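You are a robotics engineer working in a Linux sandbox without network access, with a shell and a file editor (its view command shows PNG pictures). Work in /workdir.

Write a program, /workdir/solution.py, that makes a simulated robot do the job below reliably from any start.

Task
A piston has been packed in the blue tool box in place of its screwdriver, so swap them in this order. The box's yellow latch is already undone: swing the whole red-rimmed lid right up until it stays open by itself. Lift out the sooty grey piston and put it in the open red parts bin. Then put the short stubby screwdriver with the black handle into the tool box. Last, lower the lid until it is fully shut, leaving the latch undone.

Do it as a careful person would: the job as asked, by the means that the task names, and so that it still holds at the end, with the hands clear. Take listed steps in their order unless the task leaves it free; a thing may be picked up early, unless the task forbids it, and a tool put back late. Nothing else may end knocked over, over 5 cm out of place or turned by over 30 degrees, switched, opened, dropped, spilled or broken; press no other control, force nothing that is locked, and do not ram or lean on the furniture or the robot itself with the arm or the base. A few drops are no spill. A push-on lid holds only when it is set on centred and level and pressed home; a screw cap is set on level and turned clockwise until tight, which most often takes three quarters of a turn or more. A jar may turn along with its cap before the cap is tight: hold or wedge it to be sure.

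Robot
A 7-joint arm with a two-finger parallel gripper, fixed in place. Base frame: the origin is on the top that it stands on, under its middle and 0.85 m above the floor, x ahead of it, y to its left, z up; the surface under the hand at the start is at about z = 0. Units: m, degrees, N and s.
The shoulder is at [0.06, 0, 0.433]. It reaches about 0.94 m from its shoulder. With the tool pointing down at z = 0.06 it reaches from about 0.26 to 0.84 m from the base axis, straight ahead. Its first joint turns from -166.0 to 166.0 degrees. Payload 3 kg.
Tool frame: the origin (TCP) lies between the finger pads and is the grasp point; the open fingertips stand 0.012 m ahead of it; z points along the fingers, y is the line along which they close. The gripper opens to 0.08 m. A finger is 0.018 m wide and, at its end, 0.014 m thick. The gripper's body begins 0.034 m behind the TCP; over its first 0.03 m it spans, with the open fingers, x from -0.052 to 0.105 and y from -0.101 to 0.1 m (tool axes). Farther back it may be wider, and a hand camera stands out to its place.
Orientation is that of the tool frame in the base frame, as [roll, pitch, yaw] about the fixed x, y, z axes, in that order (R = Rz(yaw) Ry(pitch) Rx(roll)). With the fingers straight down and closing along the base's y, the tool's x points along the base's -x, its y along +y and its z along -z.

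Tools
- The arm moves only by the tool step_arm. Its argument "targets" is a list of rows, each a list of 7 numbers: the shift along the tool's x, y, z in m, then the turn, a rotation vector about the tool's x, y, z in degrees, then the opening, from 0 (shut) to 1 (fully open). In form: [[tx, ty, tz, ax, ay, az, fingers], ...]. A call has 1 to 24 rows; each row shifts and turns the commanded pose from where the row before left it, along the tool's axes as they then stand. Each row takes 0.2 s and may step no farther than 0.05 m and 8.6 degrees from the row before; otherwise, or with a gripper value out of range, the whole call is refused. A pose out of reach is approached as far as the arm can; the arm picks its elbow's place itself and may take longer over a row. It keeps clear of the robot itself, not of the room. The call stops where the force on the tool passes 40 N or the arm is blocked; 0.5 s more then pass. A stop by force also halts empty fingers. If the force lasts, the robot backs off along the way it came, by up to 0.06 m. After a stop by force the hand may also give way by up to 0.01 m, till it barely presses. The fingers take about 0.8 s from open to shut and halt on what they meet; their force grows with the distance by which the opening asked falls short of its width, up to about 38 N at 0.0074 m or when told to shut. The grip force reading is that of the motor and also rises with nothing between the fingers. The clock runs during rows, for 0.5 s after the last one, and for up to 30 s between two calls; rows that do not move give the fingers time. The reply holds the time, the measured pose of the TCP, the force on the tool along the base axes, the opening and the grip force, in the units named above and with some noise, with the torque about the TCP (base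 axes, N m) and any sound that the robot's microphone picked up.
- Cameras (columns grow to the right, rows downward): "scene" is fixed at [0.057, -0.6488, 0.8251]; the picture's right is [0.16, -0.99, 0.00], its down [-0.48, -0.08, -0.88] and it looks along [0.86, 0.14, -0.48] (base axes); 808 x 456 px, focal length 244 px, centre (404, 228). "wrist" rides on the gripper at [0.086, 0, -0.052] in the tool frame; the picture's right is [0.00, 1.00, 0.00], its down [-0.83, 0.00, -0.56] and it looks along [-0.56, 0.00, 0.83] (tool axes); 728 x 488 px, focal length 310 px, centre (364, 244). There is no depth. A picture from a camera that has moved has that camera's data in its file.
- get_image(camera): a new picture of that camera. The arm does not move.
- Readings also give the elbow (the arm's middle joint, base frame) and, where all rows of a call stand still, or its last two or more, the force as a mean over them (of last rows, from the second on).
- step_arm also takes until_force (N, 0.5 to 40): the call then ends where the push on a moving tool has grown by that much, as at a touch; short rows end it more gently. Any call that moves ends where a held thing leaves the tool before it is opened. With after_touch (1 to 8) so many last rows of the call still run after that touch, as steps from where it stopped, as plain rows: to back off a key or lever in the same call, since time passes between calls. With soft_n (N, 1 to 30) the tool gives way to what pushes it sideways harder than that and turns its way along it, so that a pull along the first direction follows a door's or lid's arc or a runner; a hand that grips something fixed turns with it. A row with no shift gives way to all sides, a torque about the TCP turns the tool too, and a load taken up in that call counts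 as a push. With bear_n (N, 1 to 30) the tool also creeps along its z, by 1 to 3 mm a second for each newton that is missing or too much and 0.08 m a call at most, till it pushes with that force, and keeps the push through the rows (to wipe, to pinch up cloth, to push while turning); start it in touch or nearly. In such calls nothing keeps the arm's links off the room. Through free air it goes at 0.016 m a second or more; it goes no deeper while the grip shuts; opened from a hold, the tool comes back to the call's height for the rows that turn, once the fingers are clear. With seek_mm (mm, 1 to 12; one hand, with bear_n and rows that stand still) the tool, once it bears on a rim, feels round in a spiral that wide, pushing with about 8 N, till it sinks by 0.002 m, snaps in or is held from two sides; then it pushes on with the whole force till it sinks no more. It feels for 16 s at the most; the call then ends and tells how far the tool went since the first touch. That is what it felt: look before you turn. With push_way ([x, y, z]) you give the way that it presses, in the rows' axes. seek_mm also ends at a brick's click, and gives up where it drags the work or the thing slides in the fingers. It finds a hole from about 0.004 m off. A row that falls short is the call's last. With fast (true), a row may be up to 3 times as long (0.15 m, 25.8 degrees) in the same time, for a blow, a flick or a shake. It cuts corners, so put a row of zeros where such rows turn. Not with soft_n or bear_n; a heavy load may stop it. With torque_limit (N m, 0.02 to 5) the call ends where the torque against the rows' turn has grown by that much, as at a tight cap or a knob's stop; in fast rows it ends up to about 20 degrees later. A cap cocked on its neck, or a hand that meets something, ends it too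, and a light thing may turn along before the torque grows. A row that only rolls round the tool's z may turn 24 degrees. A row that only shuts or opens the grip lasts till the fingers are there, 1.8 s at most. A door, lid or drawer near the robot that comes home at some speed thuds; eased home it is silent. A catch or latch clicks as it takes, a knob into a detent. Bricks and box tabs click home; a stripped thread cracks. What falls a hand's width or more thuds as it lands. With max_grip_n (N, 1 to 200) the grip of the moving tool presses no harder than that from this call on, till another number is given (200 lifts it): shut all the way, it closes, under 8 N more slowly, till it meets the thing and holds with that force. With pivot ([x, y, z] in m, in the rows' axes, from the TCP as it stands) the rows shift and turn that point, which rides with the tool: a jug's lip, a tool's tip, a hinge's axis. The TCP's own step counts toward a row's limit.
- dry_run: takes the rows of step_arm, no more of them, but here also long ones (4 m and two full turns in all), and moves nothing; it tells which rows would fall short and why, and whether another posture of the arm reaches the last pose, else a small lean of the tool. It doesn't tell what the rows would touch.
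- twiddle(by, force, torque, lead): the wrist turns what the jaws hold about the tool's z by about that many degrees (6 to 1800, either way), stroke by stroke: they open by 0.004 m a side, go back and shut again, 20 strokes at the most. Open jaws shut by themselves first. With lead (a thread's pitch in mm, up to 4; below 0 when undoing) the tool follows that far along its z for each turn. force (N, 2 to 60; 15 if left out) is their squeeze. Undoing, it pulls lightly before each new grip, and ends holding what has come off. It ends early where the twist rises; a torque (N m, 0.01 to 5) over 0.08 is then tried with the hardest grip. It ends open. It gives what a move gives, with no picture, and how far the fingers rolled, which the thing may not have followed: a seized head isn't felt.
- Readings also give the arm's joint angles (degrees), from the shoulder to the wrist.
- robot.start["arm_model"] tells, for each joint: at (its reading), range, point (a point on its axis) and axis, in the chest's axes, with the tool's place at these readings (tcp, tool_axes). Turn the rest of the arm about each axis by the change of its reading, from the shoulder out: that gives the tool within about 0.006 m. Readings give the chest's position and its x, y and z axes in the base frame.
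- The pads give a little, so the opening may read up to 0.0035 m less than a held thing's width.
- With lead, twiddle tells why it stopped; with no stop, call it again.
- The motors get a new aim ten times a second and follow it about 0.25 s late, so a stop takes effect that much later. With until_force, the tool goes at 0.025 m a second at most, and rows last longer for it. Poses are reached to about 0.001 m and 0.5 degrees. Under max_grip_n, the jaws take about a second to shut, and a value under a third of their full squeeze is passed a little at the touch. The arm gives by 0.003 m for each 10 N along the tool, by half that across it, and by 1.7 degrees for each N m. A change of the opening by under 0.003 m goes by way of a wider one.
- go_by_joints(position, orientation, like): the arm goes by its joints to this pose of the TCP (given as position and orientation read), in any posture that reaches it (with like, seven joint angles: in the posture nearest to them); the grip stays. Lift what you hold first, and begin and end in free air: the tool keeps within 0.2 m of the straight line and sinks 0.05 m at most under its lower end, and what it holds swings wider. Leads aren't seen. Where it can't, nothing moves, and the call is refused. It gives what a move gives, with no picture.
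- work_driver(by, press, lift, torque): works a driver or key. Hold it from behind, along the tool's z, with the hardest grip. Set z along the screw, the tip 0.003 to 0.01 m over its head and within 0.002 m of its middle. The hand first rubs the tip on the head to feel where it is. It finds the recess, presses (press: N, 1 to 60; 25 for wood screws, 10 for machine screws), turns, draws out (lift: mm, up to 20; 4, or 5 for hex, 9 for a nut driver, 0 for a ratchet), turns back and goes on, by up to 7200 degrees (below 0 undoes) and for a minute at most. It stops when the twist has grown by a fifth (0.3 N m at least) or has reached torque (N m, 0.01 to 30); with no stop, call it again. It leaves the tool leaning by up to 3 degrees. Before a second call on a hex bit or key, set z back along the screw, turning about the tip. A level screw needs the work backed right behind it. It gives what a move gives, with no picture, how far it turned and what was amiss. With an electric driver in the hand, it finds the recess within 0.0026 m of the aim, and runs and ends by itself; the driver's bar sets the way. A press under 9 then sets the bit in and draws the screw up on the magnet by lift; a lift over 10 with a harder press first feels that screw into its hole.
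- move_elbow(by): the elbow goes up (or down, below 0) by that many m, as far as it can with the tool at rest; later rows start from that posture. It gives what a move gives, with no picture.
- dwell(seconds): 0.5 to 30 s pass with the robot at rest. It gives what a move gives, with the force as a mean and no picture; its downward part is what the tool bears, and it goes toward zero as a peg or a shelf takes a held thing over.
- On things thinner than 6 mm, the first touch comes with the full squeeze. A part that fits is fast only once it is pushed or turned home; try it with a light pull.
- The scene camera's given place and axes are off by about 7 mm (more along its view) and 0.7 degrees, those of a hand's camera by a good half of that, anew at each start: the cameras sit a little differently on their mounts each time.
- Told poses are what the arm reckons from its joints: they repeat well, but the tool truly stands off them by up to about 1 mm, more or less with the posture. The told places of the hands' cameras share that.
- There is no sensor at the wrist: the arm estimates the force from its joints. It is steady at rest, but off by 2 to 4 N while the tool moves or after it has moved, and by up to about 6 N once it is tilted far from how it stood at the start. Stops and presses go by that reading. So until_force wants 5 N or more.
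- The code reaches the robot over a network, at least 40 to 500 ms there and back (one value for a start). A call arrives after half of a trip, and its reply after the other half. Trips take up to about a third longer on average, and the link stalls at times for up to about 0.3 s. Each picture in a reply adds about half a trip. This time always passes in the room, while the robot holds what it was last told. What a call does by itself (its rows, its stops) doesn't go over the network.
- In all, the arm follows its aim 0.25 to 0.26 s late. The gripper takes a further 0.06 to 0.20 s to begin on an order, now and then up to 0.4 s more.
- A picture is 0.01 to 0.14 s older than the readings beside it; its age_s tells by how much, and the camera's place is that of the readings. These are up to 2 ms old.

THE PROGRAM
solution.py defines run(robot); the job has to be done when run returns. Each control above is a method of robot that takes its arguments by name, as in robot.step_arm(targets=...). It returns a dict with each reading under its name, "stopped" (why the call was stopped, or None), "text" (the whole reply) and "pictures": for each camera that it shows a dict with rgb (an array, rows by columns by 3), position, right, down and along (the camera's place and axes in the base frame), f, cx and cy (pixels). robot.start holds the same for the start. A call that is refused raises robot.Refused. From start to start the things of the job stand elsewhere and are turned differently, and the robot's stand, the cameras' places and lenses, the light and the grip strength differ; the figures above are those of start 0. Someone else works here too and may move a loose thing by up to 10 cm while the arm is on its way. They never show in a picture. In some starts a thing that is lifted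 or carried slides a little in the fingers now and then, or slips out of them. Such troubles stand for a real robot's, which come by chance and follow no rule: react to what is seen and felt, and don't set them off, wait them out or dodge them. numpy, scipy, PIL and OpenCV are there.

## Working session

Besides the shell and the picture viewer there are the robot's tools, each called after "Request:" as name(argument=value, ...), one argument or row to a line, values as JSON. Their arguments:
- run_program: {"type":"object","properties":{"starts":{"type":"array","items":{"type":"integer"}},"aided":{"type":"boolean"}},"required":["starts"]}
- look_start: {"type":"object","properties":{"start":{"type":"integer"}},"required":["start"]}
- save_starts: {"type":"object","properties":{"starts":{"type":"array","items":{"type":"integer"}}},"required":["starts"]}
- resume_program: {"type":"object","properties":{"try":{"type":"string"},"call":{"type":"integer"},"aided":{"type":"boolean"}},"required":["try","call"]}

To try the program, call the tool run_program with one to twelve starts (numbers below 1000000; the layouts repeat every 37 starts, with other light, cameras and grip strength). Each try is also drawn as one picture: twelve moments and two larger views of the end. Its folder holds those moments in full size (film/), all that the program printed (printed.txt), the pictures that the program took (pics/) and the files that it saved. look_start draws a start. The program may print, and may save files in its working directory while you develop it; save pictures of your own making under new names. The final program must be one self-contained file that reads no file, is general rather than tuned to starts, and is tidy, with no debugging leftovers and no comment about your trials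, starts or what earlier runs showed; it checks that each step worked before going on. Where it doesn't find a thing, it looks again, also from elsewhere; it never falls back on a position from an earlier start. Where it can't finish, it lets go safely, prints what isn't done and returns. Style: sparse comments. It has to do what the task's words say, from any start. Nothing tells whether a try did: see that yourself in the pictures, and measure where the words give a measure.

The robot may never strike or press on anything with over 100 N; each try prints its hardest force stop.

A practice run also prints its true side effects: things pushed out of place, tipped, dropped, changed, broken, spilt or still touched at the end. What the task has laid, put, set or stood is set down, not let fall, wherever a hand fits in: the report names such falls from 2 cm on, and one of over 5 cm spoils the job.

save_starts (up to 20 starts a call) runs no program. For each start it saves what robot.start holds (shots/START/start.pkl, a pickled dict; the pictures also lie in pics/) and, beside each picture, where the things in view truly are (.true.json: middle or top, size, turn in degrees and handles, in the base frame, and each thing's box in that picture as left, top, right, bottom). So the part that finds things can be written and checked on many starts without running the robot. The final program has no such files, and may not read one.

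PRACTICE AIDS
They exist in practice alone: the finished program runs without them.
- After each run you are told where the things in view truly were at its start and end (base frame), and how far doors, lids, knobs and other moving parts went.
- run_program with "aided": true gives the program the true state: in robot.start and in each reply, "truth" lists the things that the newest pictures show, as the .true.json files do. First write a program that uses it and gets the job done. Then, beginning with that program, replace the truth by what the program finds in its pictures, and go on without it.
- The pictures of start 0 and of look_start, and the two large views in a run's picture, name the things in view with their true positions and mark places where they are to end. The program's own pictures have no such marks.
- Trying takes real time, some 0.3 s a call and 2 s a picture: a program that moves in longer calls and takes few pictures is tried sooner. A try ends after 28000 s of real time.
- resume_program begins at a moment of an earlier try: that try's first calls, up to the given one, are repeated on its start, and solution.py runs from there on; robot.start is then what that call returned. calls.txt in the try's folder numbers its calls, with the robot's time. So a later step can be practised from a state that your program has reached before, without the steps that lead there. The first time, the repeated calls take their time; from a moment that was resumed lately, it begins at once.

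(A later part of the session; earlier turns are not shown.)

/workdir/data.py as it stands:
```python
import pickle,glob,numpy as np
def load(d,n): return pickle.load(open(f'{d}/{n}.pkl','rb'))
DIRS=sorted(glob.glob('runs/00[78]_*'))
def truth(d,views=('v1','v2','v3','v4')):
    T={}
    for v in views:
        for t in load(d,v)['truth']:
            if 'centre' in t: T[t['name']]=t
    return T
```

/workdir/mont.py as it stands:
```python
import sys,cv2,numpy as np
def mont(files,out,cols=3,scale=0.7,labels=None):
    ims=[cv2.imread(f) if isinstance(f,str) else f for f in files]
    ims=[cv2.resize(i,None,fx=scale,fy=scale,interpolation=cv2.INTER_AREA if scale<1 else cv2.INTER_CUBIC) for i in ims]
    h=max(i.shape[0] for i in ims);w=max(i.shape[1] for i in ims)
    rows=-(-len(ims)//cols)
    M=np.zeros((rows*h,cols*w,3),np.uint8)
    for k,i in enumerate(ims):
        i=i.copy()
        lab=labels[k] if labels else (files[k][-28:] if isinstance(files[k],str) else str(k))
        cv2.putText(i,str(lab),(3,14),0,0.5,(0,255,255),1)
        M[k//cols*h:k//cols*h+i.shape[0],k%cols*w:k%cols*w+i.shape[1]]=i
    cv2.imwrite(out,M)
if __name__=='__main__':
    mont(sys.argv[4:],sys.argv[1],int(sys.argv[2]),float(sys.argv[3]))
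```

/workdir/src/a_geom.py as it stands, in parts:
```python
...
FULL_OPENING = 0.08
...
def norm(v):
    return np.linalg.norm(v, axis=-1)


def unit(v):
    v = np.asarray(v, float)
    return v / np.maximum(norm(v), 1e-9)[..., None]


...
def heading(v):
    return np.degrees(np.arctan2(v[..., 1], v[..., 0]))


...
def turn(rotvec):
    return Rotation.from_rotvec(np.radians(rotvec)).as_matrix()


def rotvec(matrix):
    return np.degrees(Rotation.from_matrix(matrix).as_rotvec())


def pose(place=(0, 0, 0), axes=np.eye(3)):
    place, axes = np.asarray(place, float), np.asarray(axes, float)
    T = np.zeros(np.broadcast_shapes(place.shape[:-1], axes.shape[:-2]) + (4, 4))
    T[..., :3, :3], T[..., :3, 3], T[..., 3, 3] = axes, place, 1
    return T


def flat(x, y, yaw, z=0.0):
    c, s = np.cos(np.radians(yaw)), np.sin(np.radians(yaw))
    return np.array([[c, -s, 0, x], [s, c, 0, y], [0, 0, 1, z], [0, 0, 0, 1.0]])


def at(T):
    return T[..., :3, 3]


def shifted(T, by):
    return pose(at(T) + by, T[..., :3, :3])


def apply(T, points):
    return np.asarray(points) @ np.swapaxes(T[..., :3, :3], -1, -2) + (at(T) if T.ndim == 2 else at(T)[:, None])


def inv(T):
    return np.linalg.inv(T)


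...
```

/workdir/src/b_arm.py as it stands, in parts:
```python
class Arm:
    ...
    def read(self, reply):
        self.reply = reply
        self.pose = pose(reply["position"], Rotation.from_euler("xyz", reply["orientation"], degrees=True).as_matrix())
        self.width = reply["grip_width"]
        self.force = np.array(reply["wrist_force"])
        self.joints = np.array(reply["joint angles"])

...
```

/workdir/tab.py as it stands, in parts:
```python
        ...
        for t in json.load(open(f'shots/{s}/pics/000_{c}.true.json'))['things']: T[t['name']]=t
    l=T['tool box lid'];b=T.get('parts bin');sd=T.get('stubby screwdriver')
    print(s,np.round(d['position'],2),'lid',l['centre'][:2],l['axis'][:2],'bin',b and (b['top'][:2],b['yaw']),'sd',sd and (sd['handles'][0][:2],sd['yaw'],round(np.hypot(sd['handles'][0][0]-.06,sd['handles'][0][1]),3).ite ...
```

View /workdir/v/m1.png

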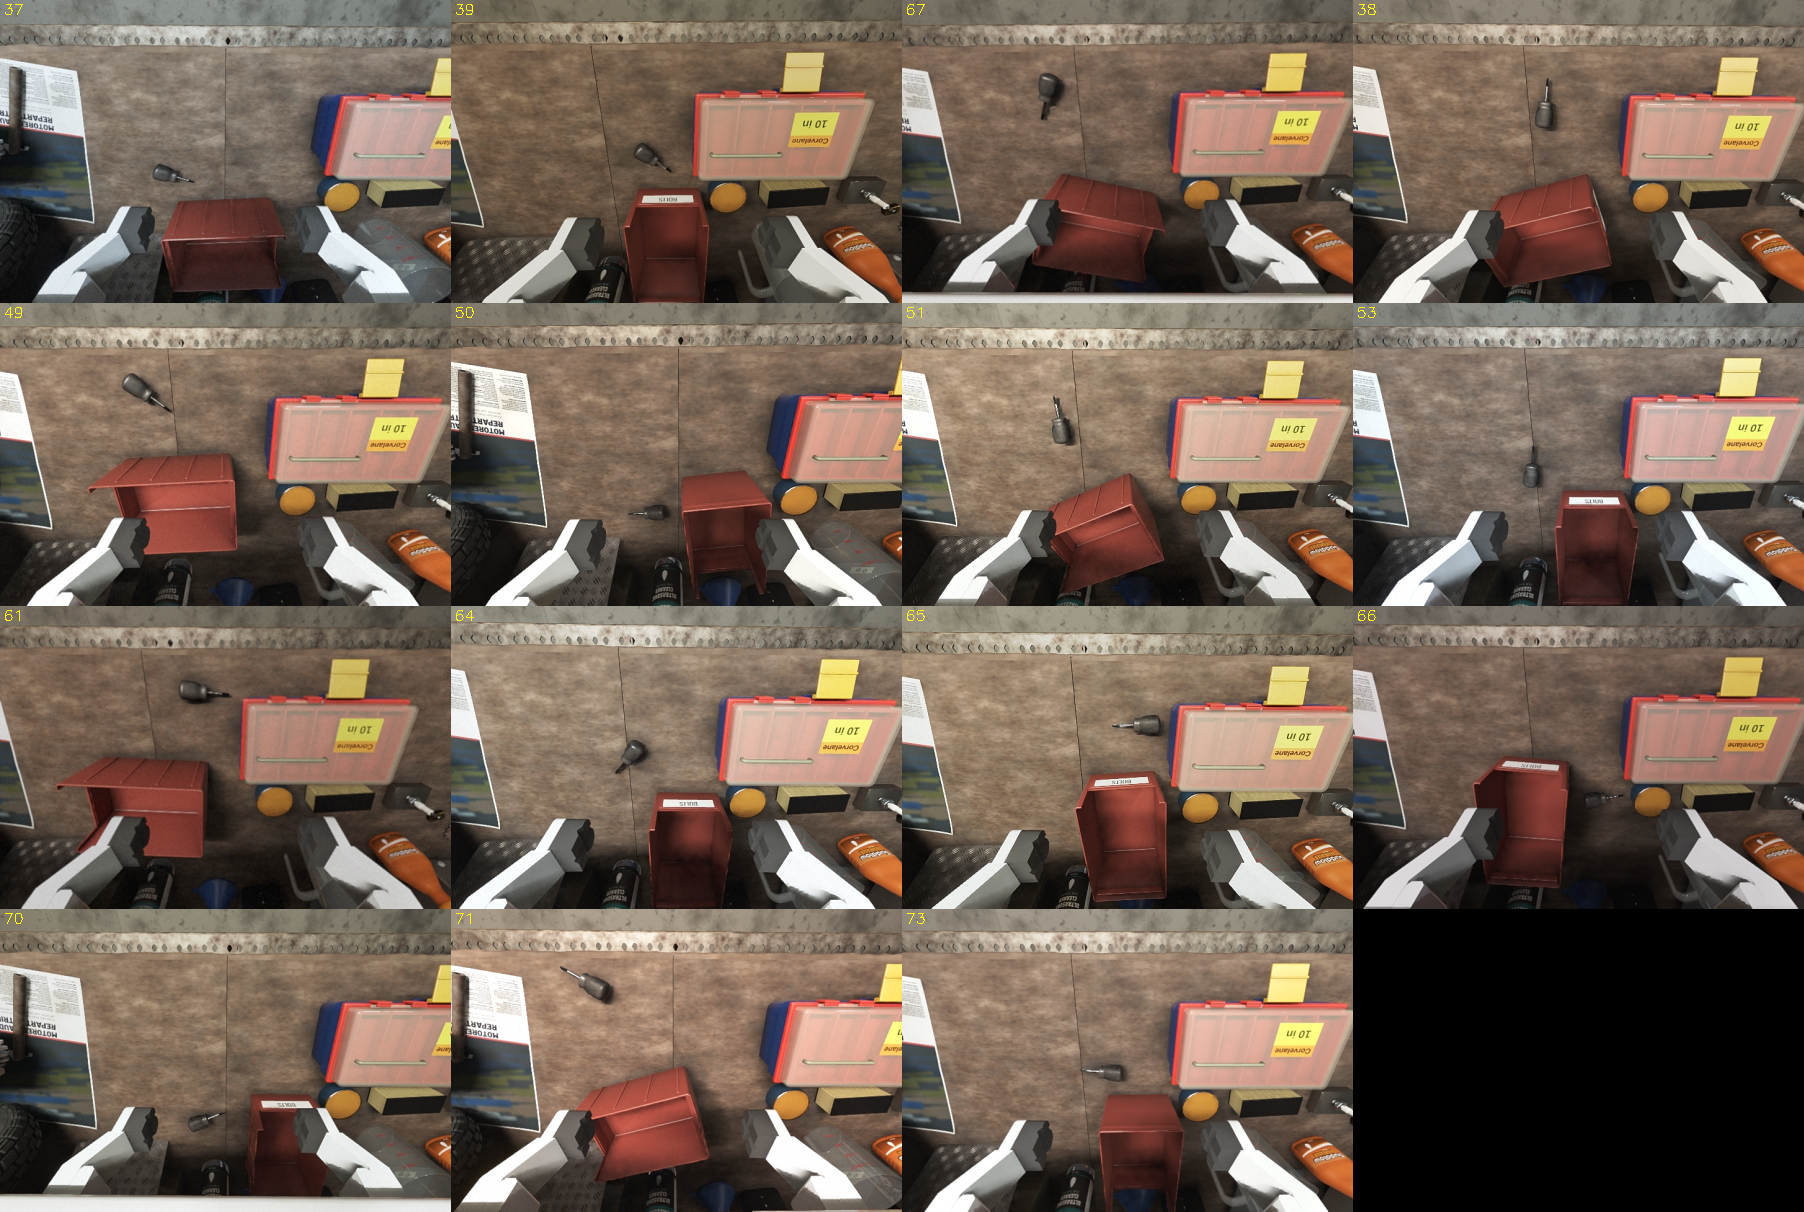

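```bash
cd /workdir; cat > src/c_view.py <<'E'
# ---------------------------------------------------------------- pictures

def corners(low, high):
    return np.array(list(itertools.product(*zip(low, high))), float)


def blur(image, sigma):
    return cv2.GaussianBlur(image, (0, 0), sigma)


def disc(radius):
    return cv2.getStructuringElement(cv2.MORPH_ELLIPSE, (2 * radius + 1, 2 * radius + 1))


def level_grid(middle, half, cell, z):
    ticks = np.arange(-half, half + cell / 2, cell)
    x, y = np.meshgrid(middle[0] + ticks, middle[1] + ticks)
    return np.dstack([x, y, np.full_like(x, z)])


class View:
    """A picture with its camera; `hand` and `width` blank out the fingers."""

    def __init__(self, picture, hand=None, width=FULL_OPENING, mount=np.eye(4)):
        self.rgb = np.asarray(picture["rgb"], np.float32)
        self.focal, self.centre = picture["f"], np.array([picture["cx"], picture["cy"]]) - 0.5
        axes = np.column_stack([picture["right"], picture["down"], picture["along"]])
        self.told = pose(picture["position"], Rotation.from_matrix(axes).as_matrix())
        self.hand, self.width = hand, width
        self.logs = np.log(blur(self.rgb, 0.8) + 6)
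        self.remount(mount)

    def remount(self, mount):
        self.camera = self.told @ mount
        self.eye = at(self.camera)
        hidden = np.zeros(self.rgb.shape[:2], np.uint8)
        if self.hand is not None:
            for side, (low, high) in itertools.product((1, -1), FINGER_PARTS):
                hidden |= self.outline(apply(self.hand, (corners(low, high) + self.width / 2 * Y) * [1, side, 1]))
            hidden[-20:] = 1
        self.clear = 1 - cv2.dilate(hidden, disc(8)).astype(np.float32)

    def project(self, points):
        local = (points - self.eye) @ self.camera[:3, :3]
        return self.centre + self.focal * local[..., :2] / np.maximum(local[..., 2:], 0.005)

    def ground(self, pixels, z, camera=None):
        camera = self.camera if camera is None else camera
        slope = (np.asarray(pixels) - self.centre) / self.focal
        ray = slope @ camera[:3, :2].T + camera[:3, 2]
        return at(camera) + ray * (z - camera[2, 3]) / np.minimum(ray[..., 2:], -1e-3)

    def outline(self, points):
        mask = np.zeros(self.rgb.shape[:2], np.uint8)
        hull = cv2.convexHull(np.clip(self.project(points) * 8, -1e5, 1e5).round().astype(np.int32))
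        return cv2.fillConvexPoly(mask, hull, 1, shift=3)

    def sample(self, image, points):
        return lookup(image, self.project(points))


def lookup(image, pixels):
    grid = np.clip(pixels, -9, 9999).astype(np.float32).reshape(-1, pixels.shape[-2], 2)
    return cv2.remap(image, grid, None, cv2.INTER_LINEAR).reshape(pixels.shape[:-1] + image.shape[2:])


def peak_offset(before, top, after):
    return 0.5 * (before - after) / min(before - 2 * top + after, -1e-9)


def bench_matches(views, middle):
    """Pixel pairs that show the same spot of the bench top."""
    cell, half, play = 0.0015, 14, 18
    grid = level_grid(middle, 0.5, cell, 0.0)
    maps = []
    for view in views:
        top = view.sample(view.logs.mean(2), grid)
        grain = np.clip(blur(top, 0.8) - blur(top, 4), -0.08, 0.08)
        maps.append((grain, cv2.erode(view.sample(view.clear, grid), np.ones((45, 45))) > 0.99))
    ticks = range(half + play, len(grid) - half - play, 16)
    matches = []
    for (first, (a, seen_a)), (second, (b, seen_b)) in itertools.combinations(zip(views, maps), 2):
        pairs = []
        for r, c in itertools.product(ticks, ticks):
            if not (seen_a[r, c] and seen_b[r, c]):
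                continue
            wide = half + play
            fit = cv2.matchTemplate(b[r - wide:r + wide + 1, c - wide:c + wide + 1],
                                    a[r - half:r + half + 1, c - half:c + half + 1], cv2.TM_CCOEFF_NORMED)
            _, best, _, (x, y) = cv2.minMaxLoc(fit)
            if best > 0.6 and 0 < x < 2 * play and 0 < y < 2 * play:
                shift = [x - play + peak_offset(*fit[y, x - 1:x + 2]), y - play + peak_offset(*fit[y - 1:y + 2, x]), 0]
                pairs.append([first.project(grid[r, c]), second.project(grid[r, c] + cell * np.array(shift))])
        if pairs:
            matches.append((first, second, np.array(pairs)))
    return matches


def find_mount(views, middle):
    """How the hand camera sits off its told place, and how many matches bear that out."""
    matches = bench_matches(views, middle)
    if not matches:
        return np.eye(4), 0

    def mount(x):
        return pose(x[:3] * 0.003, turn(x[3:] * 0.3))

    def gaps(x):
        M = mount(x)
        return np.concatenate([a.ground(p[:, 0], 0, a.told @ M) - b.ground(p[:, 1], 0, b.told @ M)
                               for a, b, p in matches])[:, :2]

    x = np.zeros(6)
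    for scale in (0.008, 0.004, 0.002, 0.001, 0.001, 0.001):
        weight = 1 / (1 + (norm(gaps(x))[:, None] / scale) ** 2) / 0.003
        x = least_squares(lambda x: np.concatenate([(weight * gaps(x)).ravel(), x]), x).x
    return mount(x), int((norm(gaps(x)) < 0.0012).sum())


E
cat > src/a2_shapes.py <<'E'
FINGER_PARTS = [((-0.01, -0.001, -0.009), (0.01, 0.015, 0.012)), ((-0.011, 0.008, -0.018), (0.011, 0.022, -0.008)),
                ((-0.012, 0.012, -0.037), (0.012, 0.027, -0.017))]
E
cat src/a_geom.py src/a2_shapes.py src/b_arm.py src/c_view.py > lib.py; cat > t_cal.py <<'E'
from lib import *
from data import *
import time
from mont import mont
M={};ims=[]
for d in DIRS:
    T=truth(d);b=T['blue tool box'];B=flat(*b['centre'][:2],b['yaw'])
    vs=[View(x['pic'],x['T']) for x in (load(d,v) for v in('v1','v2','v3','v4'))]
    t=time.time();m,n=find_mount(vs,apply(B,[.15,0,0]));t=time.time()-t
    M[d]=m;out=[]
    for mm in(np.eye(4),m):
      for v in(vs[0],vs[3]):
        v.remount(mm);g=level_grid([-.021,-.095],.04,.0005,.103);o=v.sample(v.logs,apply(B,g))
        y=(o[...,1]-o[...,2]>.28)&(o[...,1]>4.9)&(o[...,0]-o[...,1]<.25)
        out.append((g[y].mean(0)[:2]*1000).round(1))
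    print(d[-2:],n,round(t,1),(at(m)*1000).round(1),rotvec(m[:3,:3]).round(2),*out)
pickle.dump(M,open('mounts.pkl','wb'))
E
python t_cal.py
```

```text
37 642 0.4 [ 0.6  0.3 -6.4] [-0.12  0.16  0.04] [-25.3 -95.4] [-19.2 -88.7] [-24.7 -95.5] [-20.5 -89.8]
39 502 0.4 [-2.2 -0.9  4.8] [-0.06  0.04  0.35] [-20.7 -90.6] [-24.  -91.1] [-21.6 -91. ] [-22.2 -90.4]
67 547 0.3 [-1.5  4.  -6. ] [ 0.01 -0.26  0.06] [-25.3 -85.9] [-24.3 -92.1] [-21.8 -90.8] [-22.  -89.9]
38 553 0.4 [ 1.3 -0.8 -3.6] [ 0.08  0.05 -0.31] [-20.2 -94.7] [-20.2 -91.1] [-21.1 -94.2] [-21.3 -93.2]
49 452 0.4 [ 1.5 -1.9 -0.5] [-0.07  0.04  0.32] [-17.5 -94.3] [-17.9 -89.7] [-19.5 -92.5] [-19.9 -91.3]
50 535 0.3 [-1.5 -2.4  0.7] [-0.23 -0.28  0.16] [-20.1 -88.2] [-24.  -88.9] [-21.4 -91.2] [-21.5 -90.1]
51 320 0.4 [-0.1 -0.2 -4.7] [-0.24  0.22 -0.17] [-26.2 -96. ] [-18.2 -88.1] [-25.1 -96.1] [-18.8 -88.6]
53 506 0.4 [-1.4  0.9 -1.6] [-0.17 -0.22  0.06] [-25.5 -89.4] [-24.3 -91.9] [-23.8 -92.7] [-22.1 -90.7]
61 391 0.4 [ 0.6  0.2 -0.1] [-0.06  0.1  -0.2 ] [-20.9 -91.4] [-19.6 -89.6] [-19.9 -90.3] [-20.3 -89.4]
64 532 0.4 [ 1.5 -0.1  4.6] [-0.27  0.38 -0.42] [-32.1 -99.7] [-20.4 -89.8] [-29.2 -94.7] [-22.7 -87.5]
65 482 0.4 [ 0.9 -5.1  3.2] [0.37 0.11 0.06] [ -22.7 -102.5] [-20.3 -85.4] [-29.9 -99.6] [-21.7 -90.9]
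66 605 0.4 [-1.2  5.2  3.3] [-0.21  0.15 -0.37] [-29.  -92.5] [-23.2 -98.3] [-21.7 -92.4] [-22.2 -91.4]
70 596 0.3 [  0.4   3.7 -11.5] [-0.04 -0.38 -0.16] [-21.9 -87.2] [-19.8 -90.9] [-18.6 -92.5] [-18.7 -90.4]
71 524 0.3 [ 3.9  4.7 -2.1] [0.07 0.61 0.01] [ -26.2 -100.9] [-16.6 -95.3] [-21.9 -93.8] [-22.7 -91.7]
73 572 0.4 [0.1 0.1 0.9] [ 0.01  0.12 -0.  ] [-22.2 -93.8] [-19.7 -89.8] [-22.1 -92.8] [-20.1 -89.5]
```

```bash
cd /workdir; cat >> data.py <<'E'
def views(d,names,View):
    m=pickle.load(open('mounts.pkl','rb'))[d]
    return [View(x['pic'],x['T'],x['w'],m) for x in (load(d,v) for v in names)]
E
cat > t_mean.py <<'E'
from lib import *
from data import *
from mont import mont
ims=[];labs=[]
def grid(im,half,cell):
    im=np.ascontiguousarray((255*(im[...,::-1]/255)**.8).astype(np.uint8))
    for x in range(-int(half*100),int(half*100)+1,2):
        c=min(int(round((x/100+half)/cell)),len(im)-1);im[::5,c]=(0,255,0);im[c,::5]=(0,255,0)
        cv2.putText(im,str(x),(c,len(im)-4),0,.4,(0,255,255));cv2.putText(im,str(x),(2,c),0,.4,(0,255,255))
    return im
for v,name,z,crop in(('v4','blue tool box',.124,(200,330,130,290)),('v1','blue tool box',.124,(200,330,130,290)),('v4','blue tool box',.101,(30,140,170,310)),('v5','blue tool box',.088,(130,430,20,540)),('v5','blue tool box',.004,None),('v2','parts bin',.125,None),('v2','parts bin',.065,None)):
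    O=[]
    for d in DIRS:
        b=truth(d,['v1','v2',v])[name];B=flat(*b['centre'][:2],b['yaw'])
        w=views(d,[v],View)[0];O.append(w.sample(w.rgb,apply(B,level_grid([0,0],.14,.0005,z))))
    m=np.mean(O,0)
    if crop:
        c=lambda a:np.log(a+20)[crop[0]:crop[1],crop[2]:crop[3]]@np.float32([.5,.5,-1])
        s=[]
        for o in O:
            f=cv2.matchTemplate(c(o),c(m)[12:-12,12:-12],cv2.TM_CCOEFF_NORMED);s.append((np.array(cv2.minMaxLoc(f)[3])-12)*.5)
        print(v,z,np.array(s).T)
    if v!='v1':ims.append(grid(m,.14,.0005));labs.append(f'{v} {z}')
mont(ims,'v/m1.png',3,1,labs)
E
python t_mean.py
```

```text
v4 0.124 [[ 3.   0.  -0.5  0.5  2.   0.   4.5  0.   1.   1.   2.5 -0.5  3.5  0.5
   2.5]
 [-0.5  0.   0.5 -2.5 -1.   1.   0.5  0.   1.5  1.5 -2.  -1.  -0.5 -2.
   1. ]]
v1 0.124 [[ 2.5  0.5 -0.5  0.5  2.   0.   0.  -0.5  1.  -1.5  2.  -0.5  3.   0.5
   2.5]
 [ 0.   0.5  0.5 -2.5 -1.   0.5  0.   0.   1.5  2.  -1.5 -1.  -1.  -1.5
   1. ]]
v4 0.101 [[ 2.  -1.  -1.   0.   1.5  0.   2.5 -0.5  0.5 -0.5  0.5 -1.   2.5 -1.
   1.5]
 [-1.   0.   0.5 -3.  -1.   0.   0.5 -0.5  1.   1.  -3.  -1.  -0.5 -2.5
   0.5]]
v5 0.088 [[ 1.5 -1.5 -1.5 -0.5  0.5 -0.5  3.  -1.   0.   0.   1.  -2.   2.  -1.
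   1.5]
 [ 0.   0.5  1.  -2.  -1.5  0.5  0.5  0.   1.   1.5 -3.5 -0.5 -0.5 -2.
   0.5]]
```

View /workdir/v/m1.png

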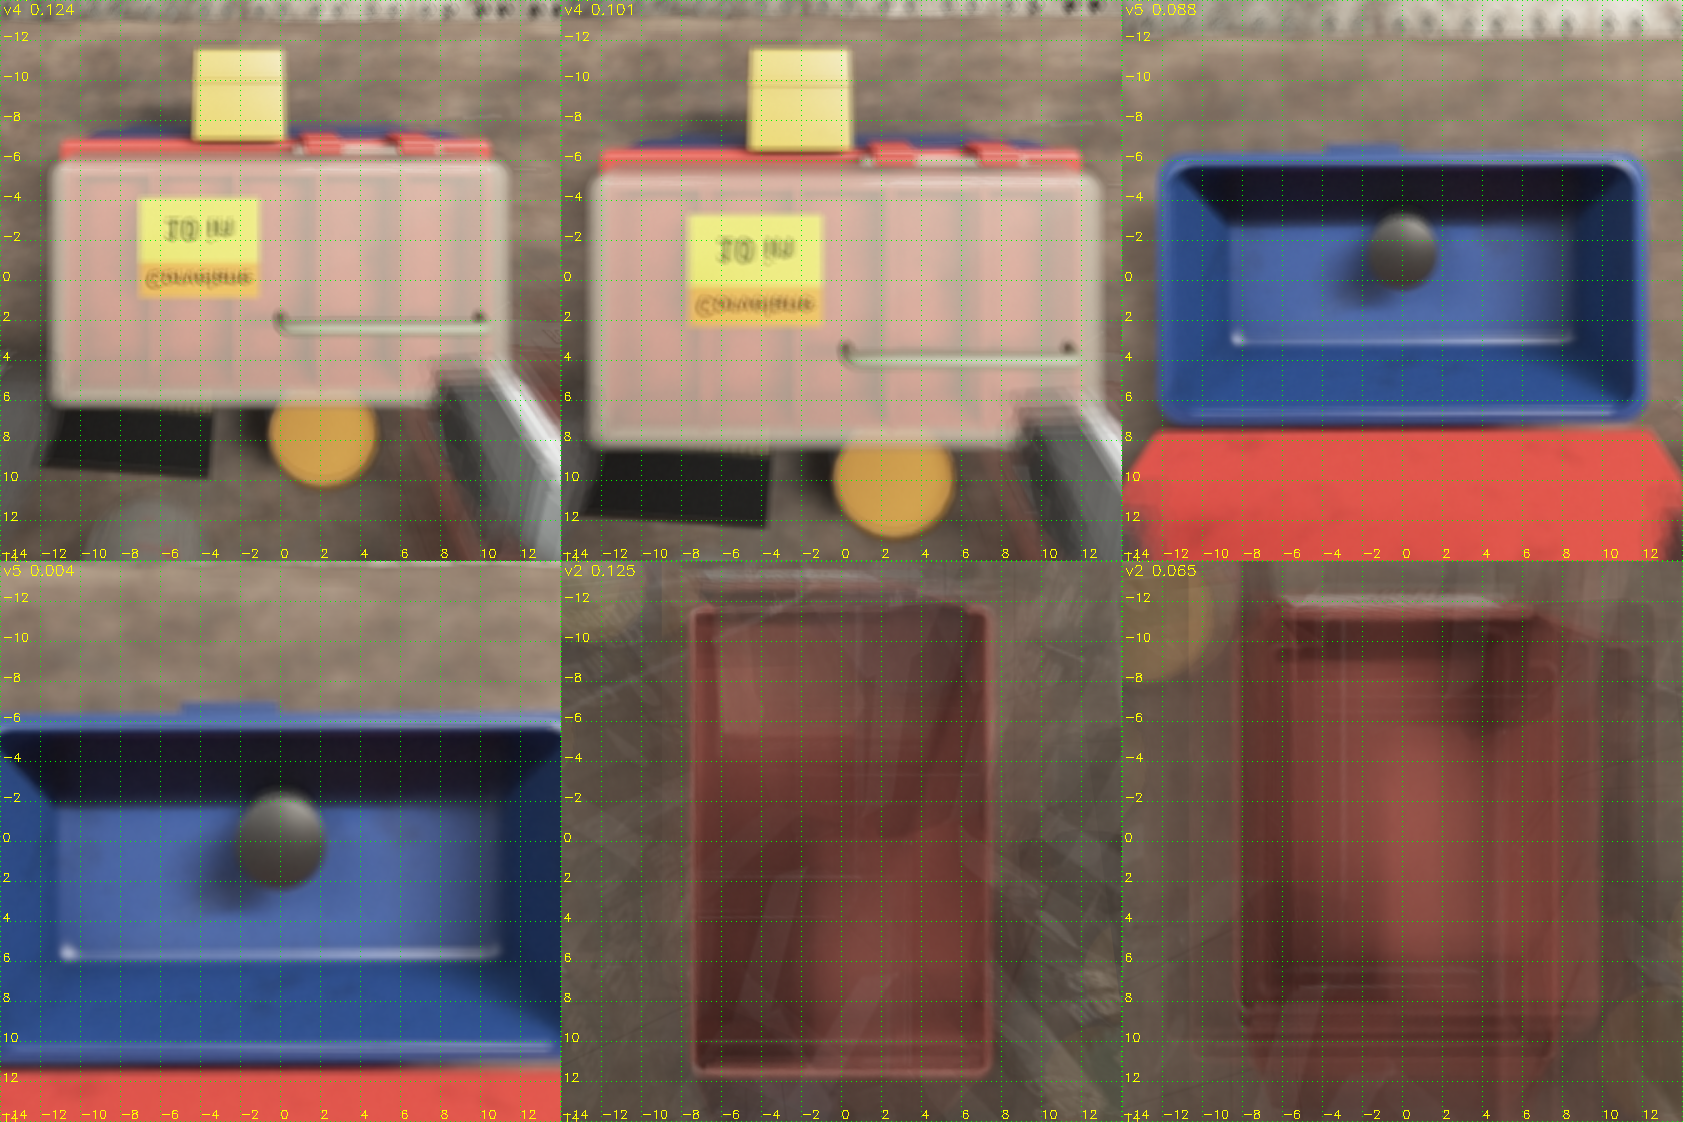

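```bash
cd /workdir
cat > t_sd.py <<'E'
exec(open('t_mean.py').read().split('for v,name')[0])
O=[]
for d in DIRS:
    b=truth(d)['stubby screwdriver'];B=flat(*b['centre'][:2],b['yaw'])
    w=views(d,['v3'],View)[0];O.append(w.sample(w.rgb,apply(B,level_grid([0,0],.06,.00025,.0165))))
ims=[grid(np.mean(O,0),.06,.00025),grid(O[8],.06,.00025)]
x=load('runs/006_start25','bin2');w=View(x['pic']);ims.append(grid(w.sample(w.rgb,apply(flat(.859,-.043,165),level_grid([0,0],.06,.00025,.0165))),.06,.00025))
mont(ims,'v/m1.png',3,1)
E
python t_sd.py
```

```text
(no output)
```

View /workdir/v/m1.png

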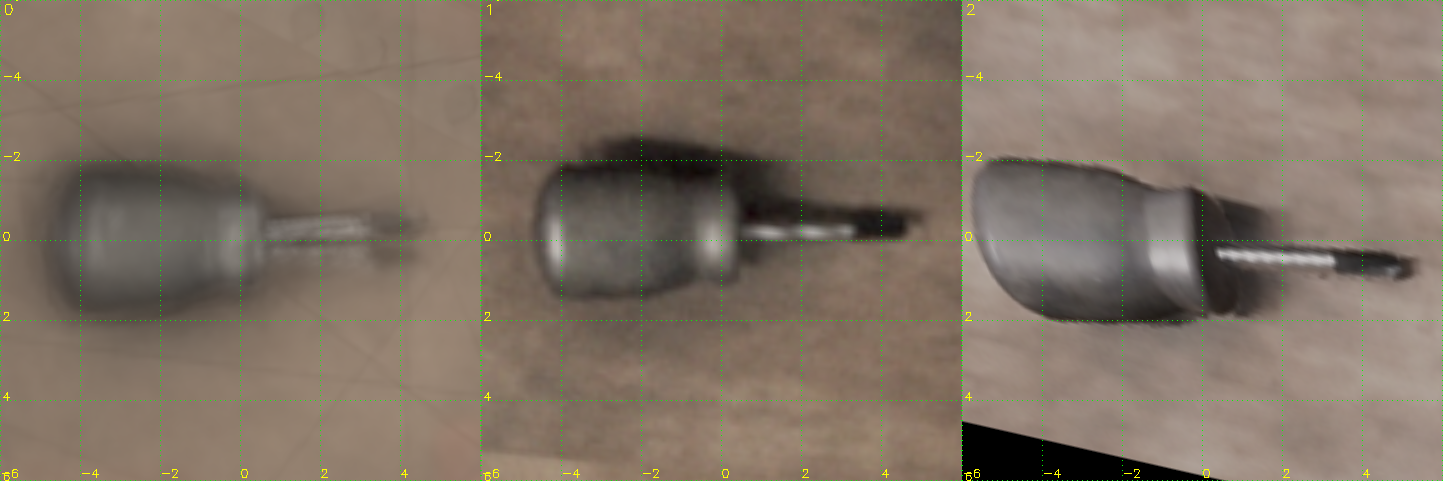

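```bash
cd /workdir; cat > src/d_find.py <<'E'
# ---------------------------------------------------------------- finding things

def ramp(value, low, high):
    return np.clip((value - low) / (high - low), 0, 1).astype(np.float32)


def yellowness(view):
    return np.minimum(view.rgb[..., 0], view.rgb[..., 1]) / 100 - 0.007 * view.rgb[..., 2]


def redness(view):
    r, g, b = cv2.split(view.logs)
    return ramp(r - g - np.maximum(g - b, 0), 0.12, 0.3)


def blueness(view):
    r, g, b = cv2.split(view.logs)
    return ramp(b - np.maximum(r, g), 0.08, 0.25)


def warmth(view):
    return view.logs[..., 0] - view.logs[..., 2]


def within(x, y, x0, x1, y0, y1):
    return (x > x0) & (x < x1) & (y > y0) & (y < y1)


def contrast(inner, outer):
    outer = outer & ~inner
    return inner / inner.sum() - outer / outer.sum()


def unblocked(view, blockers):
    clear = view.clear.copy()
    for points in blockers:
        clear[cv2.dilate(view.outline(points), disc(2)) > 0] = 0
    return clear


def from_above(views, masks, feature, grid):
    """The mean of a feature over the views that show each place of the grid, and how many do."""
    total = sum(v.sample(feature(v) * m, grid) for v, m in zip(views, masks))
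    count = sum(v.sample(m, grid) for v, m in zip(views, masks))
    return total / np.maximum(count, 0.5), count


def scan(grid, layers, half, yaws, count=1, allowed=1.0):
    """The best places and turns of a template, given as (map, kernel function) layers."""
    cell = grid[0, 1, 0] - grid[0, 0, 0]
    patch = level_grid((0, 0), round(half / cell) * cell, cell, 0.0)
    fits = []
    for yaw in yaws:
        x, y, _ = np.moveaxis(patch @ turn(yaw * Z), 2, 0)
        fits.append(sum(cv2.filter2D(image, -1, kernel(x, y).astype(np.float32), borderType=cv2.BORDER_REPLICATE)
                        for image, kernel in layers))
    best, which, found = np.max(fits, 0) * allowed, np.argmax(fits, 0), []
    for _ in range(count):
        spot = np.unravel_index(best.argmax(), best.shape)
        found.append((flat(*grid[spot][:2], yaws[which[spot]]), best[spot]))
        best[norm(grid - grid[spot]) < half * 0.8] = -np.inf
    return found


def polyline(*points):
    return list(zip(points, points[1:]))


def rectangle(x0, x1, y0, y1, z):
    return polyline((x0, y0, z), (x1, y0, z), (x1, y1, z), (x0, y1, z), (x0, y0, z))


def silhouette(view, T, points):
    order = cv2.convexHull(view.project(apply(T, points)).astype(np.float32), returnPoints=False)[:, 0]
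    return polyline(*points[order], points[order[0]])


class Outline:
    """Scores poses by how much of a thing's edges the pictures show there."""

    def __init__(self, views, masks, edges, T, gap):
        self.parts, self.gap = [], gap
        for view, mask in zip(views, masks):
            ends = np.array(edges(view, T), float)
            way = ends[:, 1] - ends[:, 0]
            run = np.cumsum(norm(way))
            marks = (np.arange(90) + 0.5) / 90 * run[-1]
            index = np.searchsorted(run, marks)
            along = unit(way)[index]
            points = ends[index, 1] - along * (run[index] - marks)[:, None]
            seen = view.sample(mask, apply(T, points)) > 0.99
            if seen.mean() > 0.25:
                self.parts.append((view, points[seen], along[seen]))
        self.shown = sum(len(part[1]) for part in self.parts) / 90

    def score(self, poses):
        total = np.zeros(len(poses))
        for view, points, along in self.parts:
            pixels = view.project(apply(poses, points))
            across = unit(view.project(apply(poses, points + 1e-3 * along)) - pixels)[..., ::-1] * [1, -1] * self.gap
            step = lookup(view.logs, pixels + across) - lookup(view.logs, pixels - across)
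            shade = step.mean(-1)
            total += np.tanh(1.5 * np.abs(shade) + 5 * norm(step - shade[..., None])).sum(1)
        return total / 90 / max(self.shown, 0.7)


def fit_edges(views, masks, edges, T, reach=0.008, twist=4.0):
    """Slide and turn the pose on the level till its edges lie on those in the pictures."""
    steps = np.array(list(itertools.product(np.linspace(-1, 1, 7), repeat=3)))
    for scale, gap in ((1, 3.0), (0.5, 2.0), (0.2, 1.5), (0.08, 1.5)):
        outline = Outline(views, masks, edges, T, gap)
        poses = pose(at(T) + steps * [1, 1, 0] * reach * scale, turn(steps * Z * twist * scale) @ T[:3, :3])
        scores = outline.score(poses) - 1e-6 * norm(steps)
        T = poses[scores.argmax()]
    return T, scores.max()


def shut_box_edges(view, T):
    shell = np.vstack([corners((-0.121, -0.066, 0.089), (0.121, 0.073, 0.097)),
                       corners((-0.114, -0.06, 0.1), (0.114, 0.065, 0.122))])
    return (silhouette(view, T, shell) + rectangle(-0.071, -0.011, -0.041, 0.009, 0.124) * 2
            + polyline((-0.046, -0.068, 0.106), (-0.046, -0.116, 0.1), (0.004, -0.116, 0.1), (0.004, -0.068, 0.106)) * 2)


def open_box_edges(view, T):
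    hinge_edge = polyline((-0.118, 0.0745, 0.089), (0.118, 0.0745, 0.089))
    return silhouette(view, T, BOX_HULL) + hinge_edge


def bin_edges(view, T):
    (w, n, h), low, post = BIN_SIZE, BIN_FRONT, 0.062
    edges = polyline((-post, -n, low), (-post, -n, h), (-w, -n, h), (-w, n, h), (w, n, h), (w, -n, h),
                     (post, -n, h), (post, -n, low), (-post, -n, low))
    feet = silhouette(view, T, corners((-w + 0.002, -n + 0.002, 0), (w - 0.002, n - 0.002, h)))
    return edges + [(a, b) for a, b in feet if min(a[2], b[2]) < h]


def driver_edges(view, T):
    side = unit(np.cross(X, apply(inv(T), view.eye))) * 0.003
    return silhouette(view, T, HANDLE_SHAPE) + [(0.033 * X + s, 0.07 * X + s) for s in (side, -side)]


def piston_edges(view, T):
    return silhouette(view, T, PISTON_SHAPE)


def spot_shut_box(view):
    """A rough pose from the yellow label and latch on the reddish lid."""
    def marks(x, y):
        return (contrast(within(x, y, -0.071, -0.011, -0.041, 0.009), within(x, y, -0.11, 0.11, -0.06, 0.06))
                + contrast(within(x, y, -0.046, 0.004, -0.125, -0.075), within(x, y, -0.11, 0.07, -0.15, -0.06))) / 2

    def lid(x, y):
        return contrast(within(x, y, -0.12, 0.12, -0.066, 0.07), within(x, y, -0.15, 0.15, -0.1, 0.1))

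    grid = level_grid((0.3, 0), 0.8, 0.007, 0.118)
    pink = ramp(view.rgb[..., 0] - view.rgb[..., 1], 15, 55) * ramp(view.rgb[..., 1], 60, 100) / 2
    layers = [(view.sample(yellowness(view) * view.clear, grid), marks), (view.sample(pink * view.clear, grid), lid)]
    shown = cv2.blur(view.sample(view.clear, grid), (21, 21)) > 0.7
    return scan(grid, layers, 0.19, np.arange(0, 360, 7.5), allowed=shown)[0]


def find_shut_box(views):
    masks = [view.clear for view in views]
    guesses = sorted(map(spot_shut_box, views), key=lambda guess: -guess[1])[:2]
    T, score = max((fit_edges(views, masks, shut_box_edges, T, 0.012, 6) for T, _ in guesses), key=lambda fit: fit[1])
    LOG('shut', guesses[0][1], score)
    return T if score > 0.55 and guesses[0][1] > 0.3 else None


def find_open_box(views, near):
    def tub(x, y):
        return contrast(within(x, y, -0.12, 0.12, -0.063, 0.071), within(x, y, -0.14, 0.14, -0.083, 0.091))

    def lid(x, y):
        return 0.3 * contrast(within(x, y, -0.11, 0.11, 0.08, 0.12), within(x, y, -0.11, 0.11, -0.11, -0.07))

    masks = [view.clear for view in views]
    grid = level_grid(near, 0.32, 0.005, BOX_RIM)
    layers = [(from_above(views, masks, blueness, grid)[0], tub), (from_above(views, masks, redness, grid)[0], lid)]
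    (T, match), = scan(grid, layers, 0.18, np.arange(0, 360, 5))
    T, score = fit_edges(views, masks, open_box_edges, T)
    LOG('open', match, score)
    return T if match > 0.6 and score > 0.55 else None


def find_bin(views, near, blockers):
    def footprint(x, y):
        w, n, _ = BIN_SIZE
        return contrast(within(x, y, -w, w, -n, n), within(x, y, -w - 0.02, w + 0.02, -n - 0.02, n + 0.02))

    masks = [unblocked(view, blockers) for view in views]
    grid = level_grid(near, 0.55, 0.005, 0.0)
    red, other = 0, 0
    for view, mask in zip(views, masks):
        colour = cv2.morphologyEx(redness(view), cv2.MORPH_CLOSE, disc(6))
        for z in (0.005, 0.06, 0.12):
            red = red + view.sample(colour * mask, grid + z * Z)
            other = other + view.sample((1 - colour) * mask, grid + z * Z)
    (T, match), = scan(grid, [(red / (red + 3 * other + 0.5), footprint)], 0.17, np.arange(0, 180, 4))
    fits = [fit_edges(views, masks, bin_edges, T @ flat(0, slide, yaw), 0.012, 6)
            for yaw in (0, 180) for slide in (-0.012, 0.012)]
    T, score = max(fits, key=lambda fit: fit[1])
    LOG('bin', match, *[f[1] for f in fits])
    return T if match > 0.3 and score > 0.4 else None


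def greyness(views, masks, T, shape):
    """How much duller in colour a thing at this pose is than what lies round it, and how bright it is."""
    dull, bright = [], []
    for view, mask in zip(views, masks):
        whole = view.outline(apply(T, shape * 0.8)) > 0
        inner = whole & (mask > 0)
        outer = (view.outline(apply(T, shape * 1.8)) > view.outline(apply(T, shape * 1.15))) & (mask > 0)
        if inner.sum() > max(30, 0.5 * whole.sum()) and outer.sum() > 30:
            colour = np.abs(warmth(view))
            dull.append(np.percentile(colour[outer], 30) - np.median(colour[inner]))
            bright.append(np.median(view.rgb[inner]))
    return (np.mean(dull), np.mean(bright)) if dull else (-1.0, 255.0)


def find_grey(thing, views, near, half, floor, blockers, allowed):
    """The likeliest pose of the piston or screwdriver on a level floor, and its score."""
    def spot(x, y):
        return -contrast(np.hypot(x, y) < 0.017, np.hypot(x, y) < 0.042)

    def feature(view):
        return ramp(np.abs(warmth(view)), 0, 0.5) + 0.25 * view.logs.mean(2)

    masks = [unblocked(view, blockers) for view in views]
    grid = level_grid(near, half, 0.003, floor + 0.02)
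    image, count = from_above(views, masks, feature, grid)
    seen = (count > 0.9).astype(np.float32)
    image = np.where(seen > 0, image, blur(image * seen, 8) / np.maximum(blur(seen, 8), 1e-4))
    best = None, 0.0
    for guess, match in scan(grid, [(image, spot)], 0.045, [0], 8, seen * allowed(grid)):
        guess = shifted(guess, floor * Z)
        if match < 0.05 or greyness(views, masks, shifted(guess, 0.02 * Z), PISTON_SHAPE)[0] < 0.01:
            continue
        rests = [guess @ rest for rest in thing.rests]
        fits = [fit_edges(views, masks, thing.edges, T, 0.008, 15) for T in rests]
        T, score = max(fits, key=lambda fit: fit[1])
        dull, bright = greyness(views, masks, T, thing.body)
        LOG('  grey', *at(T), heading(T[:3, 0]), match, score, dull, bright, sorted(f[1] for f in fits)[-3])
        score += 2 * min(dull - 0.12, 0) - ramp(bright, 150, 220)
        if score > best[1]:
            best = T, score
    return best


E
cat > src/a2_shapes.py <<'E'
# ---------------------------------------------------------------- shapes of the things, in m

def corners(low, high):
    return np.array(list(itertools.product(*zip(low, high))), float)


def revolve(*profile):
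    """Points on rings, given as (x, radius), round the x axis."""
    angles = np.linspace(0, 2 * np.pi, 20, endpoint=False)
    return np.array([(x, r * np.cos(a), r * np.sin(a)) for x, r in profile for a in angles])


FINGER_PARTS = [((-0.01, -0.001, -0.009), (0.01, 0.015, 0.012)), ((-0.011, 0.008, -0.018), (0.011, 0.022, -0.008)),
                ((-0.012, 0.012, -0.037), (0.012, 0.027, -0.017))]

# The box's y points from the latch to the hinge, the bin's from its low front to its back.
FLOOR, BOX_RIM, LID_OPEN, LATCH_WIDTH = 0.004, 0.088, 100.0, 0.05
HINGE = pose((0, 0.073, 0.089))
BOX_HULL = np.vstack([corners((-0.1205, -0.063, 0.07), (0.1205, 0.071, BOX_RIM)),
                      corners((-0.11, -0.052, 0), (0.11, 0.06, 0.07))])
LID_SLAB = (-0.122, -0.068, 0.089), (0.122, 0.073, 0.125)
LATCH_SLAB = (-0.046, -0.117, 0.096), (0.004, -0.066, 0.109)
BIN_SIZE, BIN_FRONT = (0.075, 0.1175, 0.125), 0.065
HANDLE_SHAPE = revolve((-0.0215, 0.008), (-0.018, 0.0135), (-0.012, 0.0168), (0.004, 0.0168), (0.024, 0.0142),
                       (0.029, 0.012))
SHANK_SHAPE = revolve((0.04, 0.003), (0.051, 0.003), (0.062, 0.003), (0.073, 0.001))[::5]
PISTON_SHAPE = revolve((-0.0235, 0.02), (0.0235, 0.02))


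def lid_frame(box, angle):
    return box @ HINGE @ pose(axes=turn(-angle * X)) @ inv(HINGE)


E
python - <<'E'
s=open('src/c_view.py').read()
s=s.replace('''def corners(low, high):
    return np.array(list(itertools.product(*zip(low, high))), float)


''','')
open('src/c_view.py','w').write(s)
E
cat > mklib.sh <<'E'
cat src/a_geom.py src/a2_shapes.py src/[b-z]_*.py > lib.py
cat >> lib.py <<'F'

def LOG(*a):
    print(*[round(float(x),3) if isinstance(x,(float,np.floating)) else x for x in a])
F
E
sh mklib.sh; cat > t_find.py <<'E'
from lib import *
import lib,time,types
from data import *
L=[]
lib.LOG=lambda *a:L.append(' '.join(f'{x:.2f}' if not isinstance(x,str) else x for x in a))
def err(T,G): 
    if T is None: return None
    e=inv(G)@T;return '(%.1f %.1f %.1f)'%(*(at(e)[:2]*1000),heading(e[:3,0]))
SD=types.SimpleNamespace(rests=[flat(0,0,y,.0165)@pose([-.004,0,0]) for y in range(0,360,30)],edges=driver_edges,body=HANDLE_SHAPE)
PI=types.SimpleNamespace(rests=[pose([0,0,.0235],turn(-90*Y))]+[flat(0,0,y,.02) for y in range(0,180,30)],edges=piston_edges,body=PISTON_SHAPE)
for d in DIRS:
    T=truth(d);G={k:flat(*T[k]['centre'][:2],T[k]['yaw']) for k in('blue tool box','parts bin','stubby screwdriver')}
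    vs=views(d,['v1','v2','v3','v4','v5','v6'],View);t=time.time();L.clear()
    B=find_shut_box(vs[:4]);O=find_open_box(vs[4:5],at(B))
    bl=[apply(B,np.vstack([BOX_HULL,corners(*LID_SLAB)]))]
    N=find_bin(vs[:3],at(B),bl)
    bl.append(apply(N,corners((-.075,-.1175,0),BIN_SIZE)))
    S,s=find_grey(SD,vs[:3],at(B),.55,0,bl,lambda g:norm(g)<1.02)
    P,p=find_grey(PI,vs[4:6],at(B),.15,.004,[],lambda g:within(*np.moveaxis(apply(inv(O),g),2,0)[:2],-.1,.1,-.04,.05))
    print(d[-2:],err(B,G['blue tool box']),err(O,G['blue tool box']),err(N,G['parts bin']),err(S,G['stubby screwdriver']@pose([-.026,0,0])),'%.2f'%s,(apply(inv(O),at(P))*1000).round(1),'%.2f %.1fs'%(p,time.time()-t))
    print('     ',*L[:3],'|',[' '.join(l.split()[6:8]) for l in L[3:]])
E
python t_find.py
```

```text
37 (2.0 0.0 0.0) (0.3 -1.3 -0.4) (-1.5 0.8 -0.0) (210.4 -294.7 -140.6) 0.64 [ 0.3 -6.1 27.5] 0.95 3.8s
      shut 0.84 0.79 open 1.11 0.94 bin 0.54 0.75 0.75 0.86 0.86 | ['0.49 0.04', '0.66 0.05', '0.80 0.04', '0.51 0.02', '0.56 0.01', '0.95 0.88', '0.59 -0.08']
39 (-0.2 0.5 -0.4) (-1.7 1.9 -0.2) (-0.2 1.9 -0.2) (2.3 -0.1 2.5) 0.70 [ 0.6 -6.6 27.5] 0.94 5.1s
      shut 0.95 0.80 open 1.14 0.95 bin 0.49 0.82 0.82 0.66 0.66 | ['0.44 -0.03', '0.40 0.11', '0.70 0.17', '0.57 0.16', '0.59 0.04', '0.50 0.01', '0.71 0.09', '0.51 0.10', '0.94 0.50', '0.48 0.00']
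67 (-1.1 1.1 -0.0) (-2.3 -0.6 -0.4) (-2.8 -1.6 -0.4) (1.5 2.7 3.5) 0.63 [-0.1 -6.  27.5] 0.93 4.9s
      shut 1.04 0.81 open 1.12 0.95 bin 0.57 0.78 0.78 0.84 0.84 | ['0.47 0.03', '0.49 0.02', '0.63 0.16', '0.51 0.02', '0.43 0.01', '0.64 0.06', '0.55 0.16', '0.93 0.57', '0.58 0.38', '0.55 0.00']
38 (-0.5 -1.7 0.0) (-0.8 -0.9 -0.3) (0.6 -0.2 0.4) (-386.9 -685.2 47.2) 0.64 [-0.3 -6.5 27.5] 0.95 4.2s
      shut 0.92 0.80 open 1.16 0.95 bin 0.60 0.75 0.76 0.84 0.84 | ['0.43 0.10', '0.75 0.07', '0.42 0.02', '0.64 0.17', '0.54 0.09', '0.57 0.03', '0.95 0.59', '0.51 0.04']
49 (1.5 -0.5 -0.3) (0.7 -0.7 -0.3) (0.8 -1.1 -0.4) (-0.5 0.5 1.1) 0.78 [-0.  -5.6 27.5] 0.95 4.7s
      shut 1.02 0.81 open 1.17 0.94 bin 0.50 0.84 0.84 0.71 0.71 | ['0.51 0.10', '0.52 0.02', '0.78 0.18', '0.66 0.12', '0.65 0.07', '0.49 0.02', '0.55 0.06', '0.95 0.66', '0.50 0.05']
50 (-0.8 1.2 0.2) (-1.9 -0.1 -0.1) (0.9 -3.7 -0.0) (-0.8 180.0 134.1) 0.64 [ 0.3 -6.3 27.5] 0.95 4.0s
      shut 1.03 0.82 open 1.10 0.93 bin 0.59 0.67 0.67 0.83 0.83 | ['0.42 0.07', '0.42 -0.00', '0.53 0.16', '0.61 0.14', '0.69 0.08', '0.47 0.03', '0.64 0.12', '0.45 0.03', '0.95 0.59']
51 (3.0 0.2 0.2) (1.7 -0.4 -0.4) (0.9 -4.4 0.0) (-535.0 -653.6 37.6) 0.73 [ 0.7 -6.5 27.5] 0.94 4.8s
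      shut 0.83 0.74 open 1.15 0.95 bin 0.55 0.83 0.83 0.73 0.73 | ['0.47 0.08', '0.48 0.01', '0.63 0.15', '0.52 0.03', '0.64 0.07', '0.45 0.09', '0.57 0.06', '0.73 1.08', '0.94 0.62', '0.55 0.04']
53 (-1.3 0.2 0.0) (-2.3 -2.3 -0.4) (-2.0 2.0 0.2) (-0.6 -1.6 -5.6) 0.58 [ 0.2 -6.  27.5] 0.97 3.6s
      shut 1.03 0.80 open 1.12 0.93 bin 0.54 0.81 0.81 0.67 0.67 | ['0.56 0.04', '0.44 0.06', '0.60 0.03', '0.58 0.13', '0.56 0.02', '0.97 0.81']
61 (0.5 1.5 -0.0) (0.2 3.0 0.0) (4.5 0.7 0.2) (2.0 -3.7 -0.3) 0.61 [ 0.5 -6.5 27.5] 0.93 5.2s
      shut 0.95 0.80 open 1.15 0.95 bin 0.47 0.85 0.57 0.75 0.55 | ['0.48 -0.01', '0.53 0.04', '0.48 0.02', '0.68 0.07', '0.55 0.03', '0.61 0.17', '0.58 0.10', '0.64 0.05', '0.93 0.56', '0.56 0.04']
64 (0.3 1.5 -0.2) (-0.8 0.4 -0.3) (-0.0 2.8 0.0) (1.2 0.9 3.9) 0.67 [ 0.2 -6.  27.5] 0.94 4.4s
      shut 0.94 0.78 open 1.11 0.94 bin 0.55 0.82 0.82 0.69 0.69 | ['0.47 0.10', '0.46 0.09', '0.44 0.10', '0.54 0.04', '0.60 0.04', '0.67 0.13', '0.94 0.69', '0.57 -0.00']
65 (1.5 -2.5 -0.1) (-0.1 -2.8 -0.5) (0.7 -1.6 -0.8) (1.0 2.6 -7.5) 0.65 [ 0.2 -6.  27.5] 0.94 4.7s
      shut 0.76 0.75 open 1.14 0.94 bin 0.56 0.82 0.82 0.67 0.67 | ['0.48 0.15', '0.47 0.01', '0.60 0.07', '0.61 0.11', '0.44 -0.00', '0.75 -1.00', '0.65 0.14', '0.50 0.09', '0.94 0.61', '0.48 0.13']
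66 (-1.2 -0.5 -0.0) (-2.2 -2.3 -0.4) (-2.4 0.7 -0.0) (2.2 1.6 0.1) 0.61 [ 0.2 -5.9 27.5] 0.93 4.2s
      shut 0.98 0.82 open 1.11 0.94 bin 0.59 0.73 0.73 0.83 0.83 | ['0.44 0.02', '0.43 0.08', '0.59 0.09', '0.52 0.14', '0.61 0.16', '0.93 0.61', '0.54 0.06', '0.45 0.02']
70 (2.8 -0.1 -0.1) (1.1 -0.3 0.1) (2.3 0.7 0.0) (-1.6 1.9 2.6) 0.68 [ 0.4 -5.3 27.5] 0.94 4.3s
      shut 0.99 0.80 open 1.15 0.95 bin 0.56 0.79 0.79 0.65 0.65 | ['0.45 0.09', '0.47 0.02', '0.71 0.07', '0.56 0.15', '0.62 0.10', '0.68 0.17', '0.58 0.12', '0.94 0.59', '0.53 0.03']
71 (-0.3 -1.7 -0.2) (-2.0 -1.4 -0.4) (-0.0 1.0 -0.6) (-0.3 -2.3 -2.0) 0.74 [ 0.5 -6.  27.5] 0.93 4.3s
      shut 0.85 0.80 open 1.13 0.94 bin 0.52 0.85 0.85 0.77 0.77 | ['0.47 0.10', '0.50 0.02', '0.74 0.15', '0.74 0.08', '0.60 0.15', '0.46 0.05', '0.55 0.03', '0.54 0.06', '0.93 0.54', '0.54 0.06']
73 (1.2 1.0 -0.1) (0.2 1.0 -0.3) (-1.3 -2.9 -0.4) (-157.6 412.6 22.7) 0.56 [-0.1 -5.3 27.5] 0.94 5.0s
      shut 1.01 0.78 open 1.17 0.94 bin 0.52 0.66 0.66 0.83 0.83 | ['0.42 0.10', '0.41 0.09', '0.56 0.14', '0.53 -0.21', '0.39 0.09', '0.58 0.04', '0.55 0.13', '0.46 0.09', '0.94 0.64', '0.50 -0.00']
```

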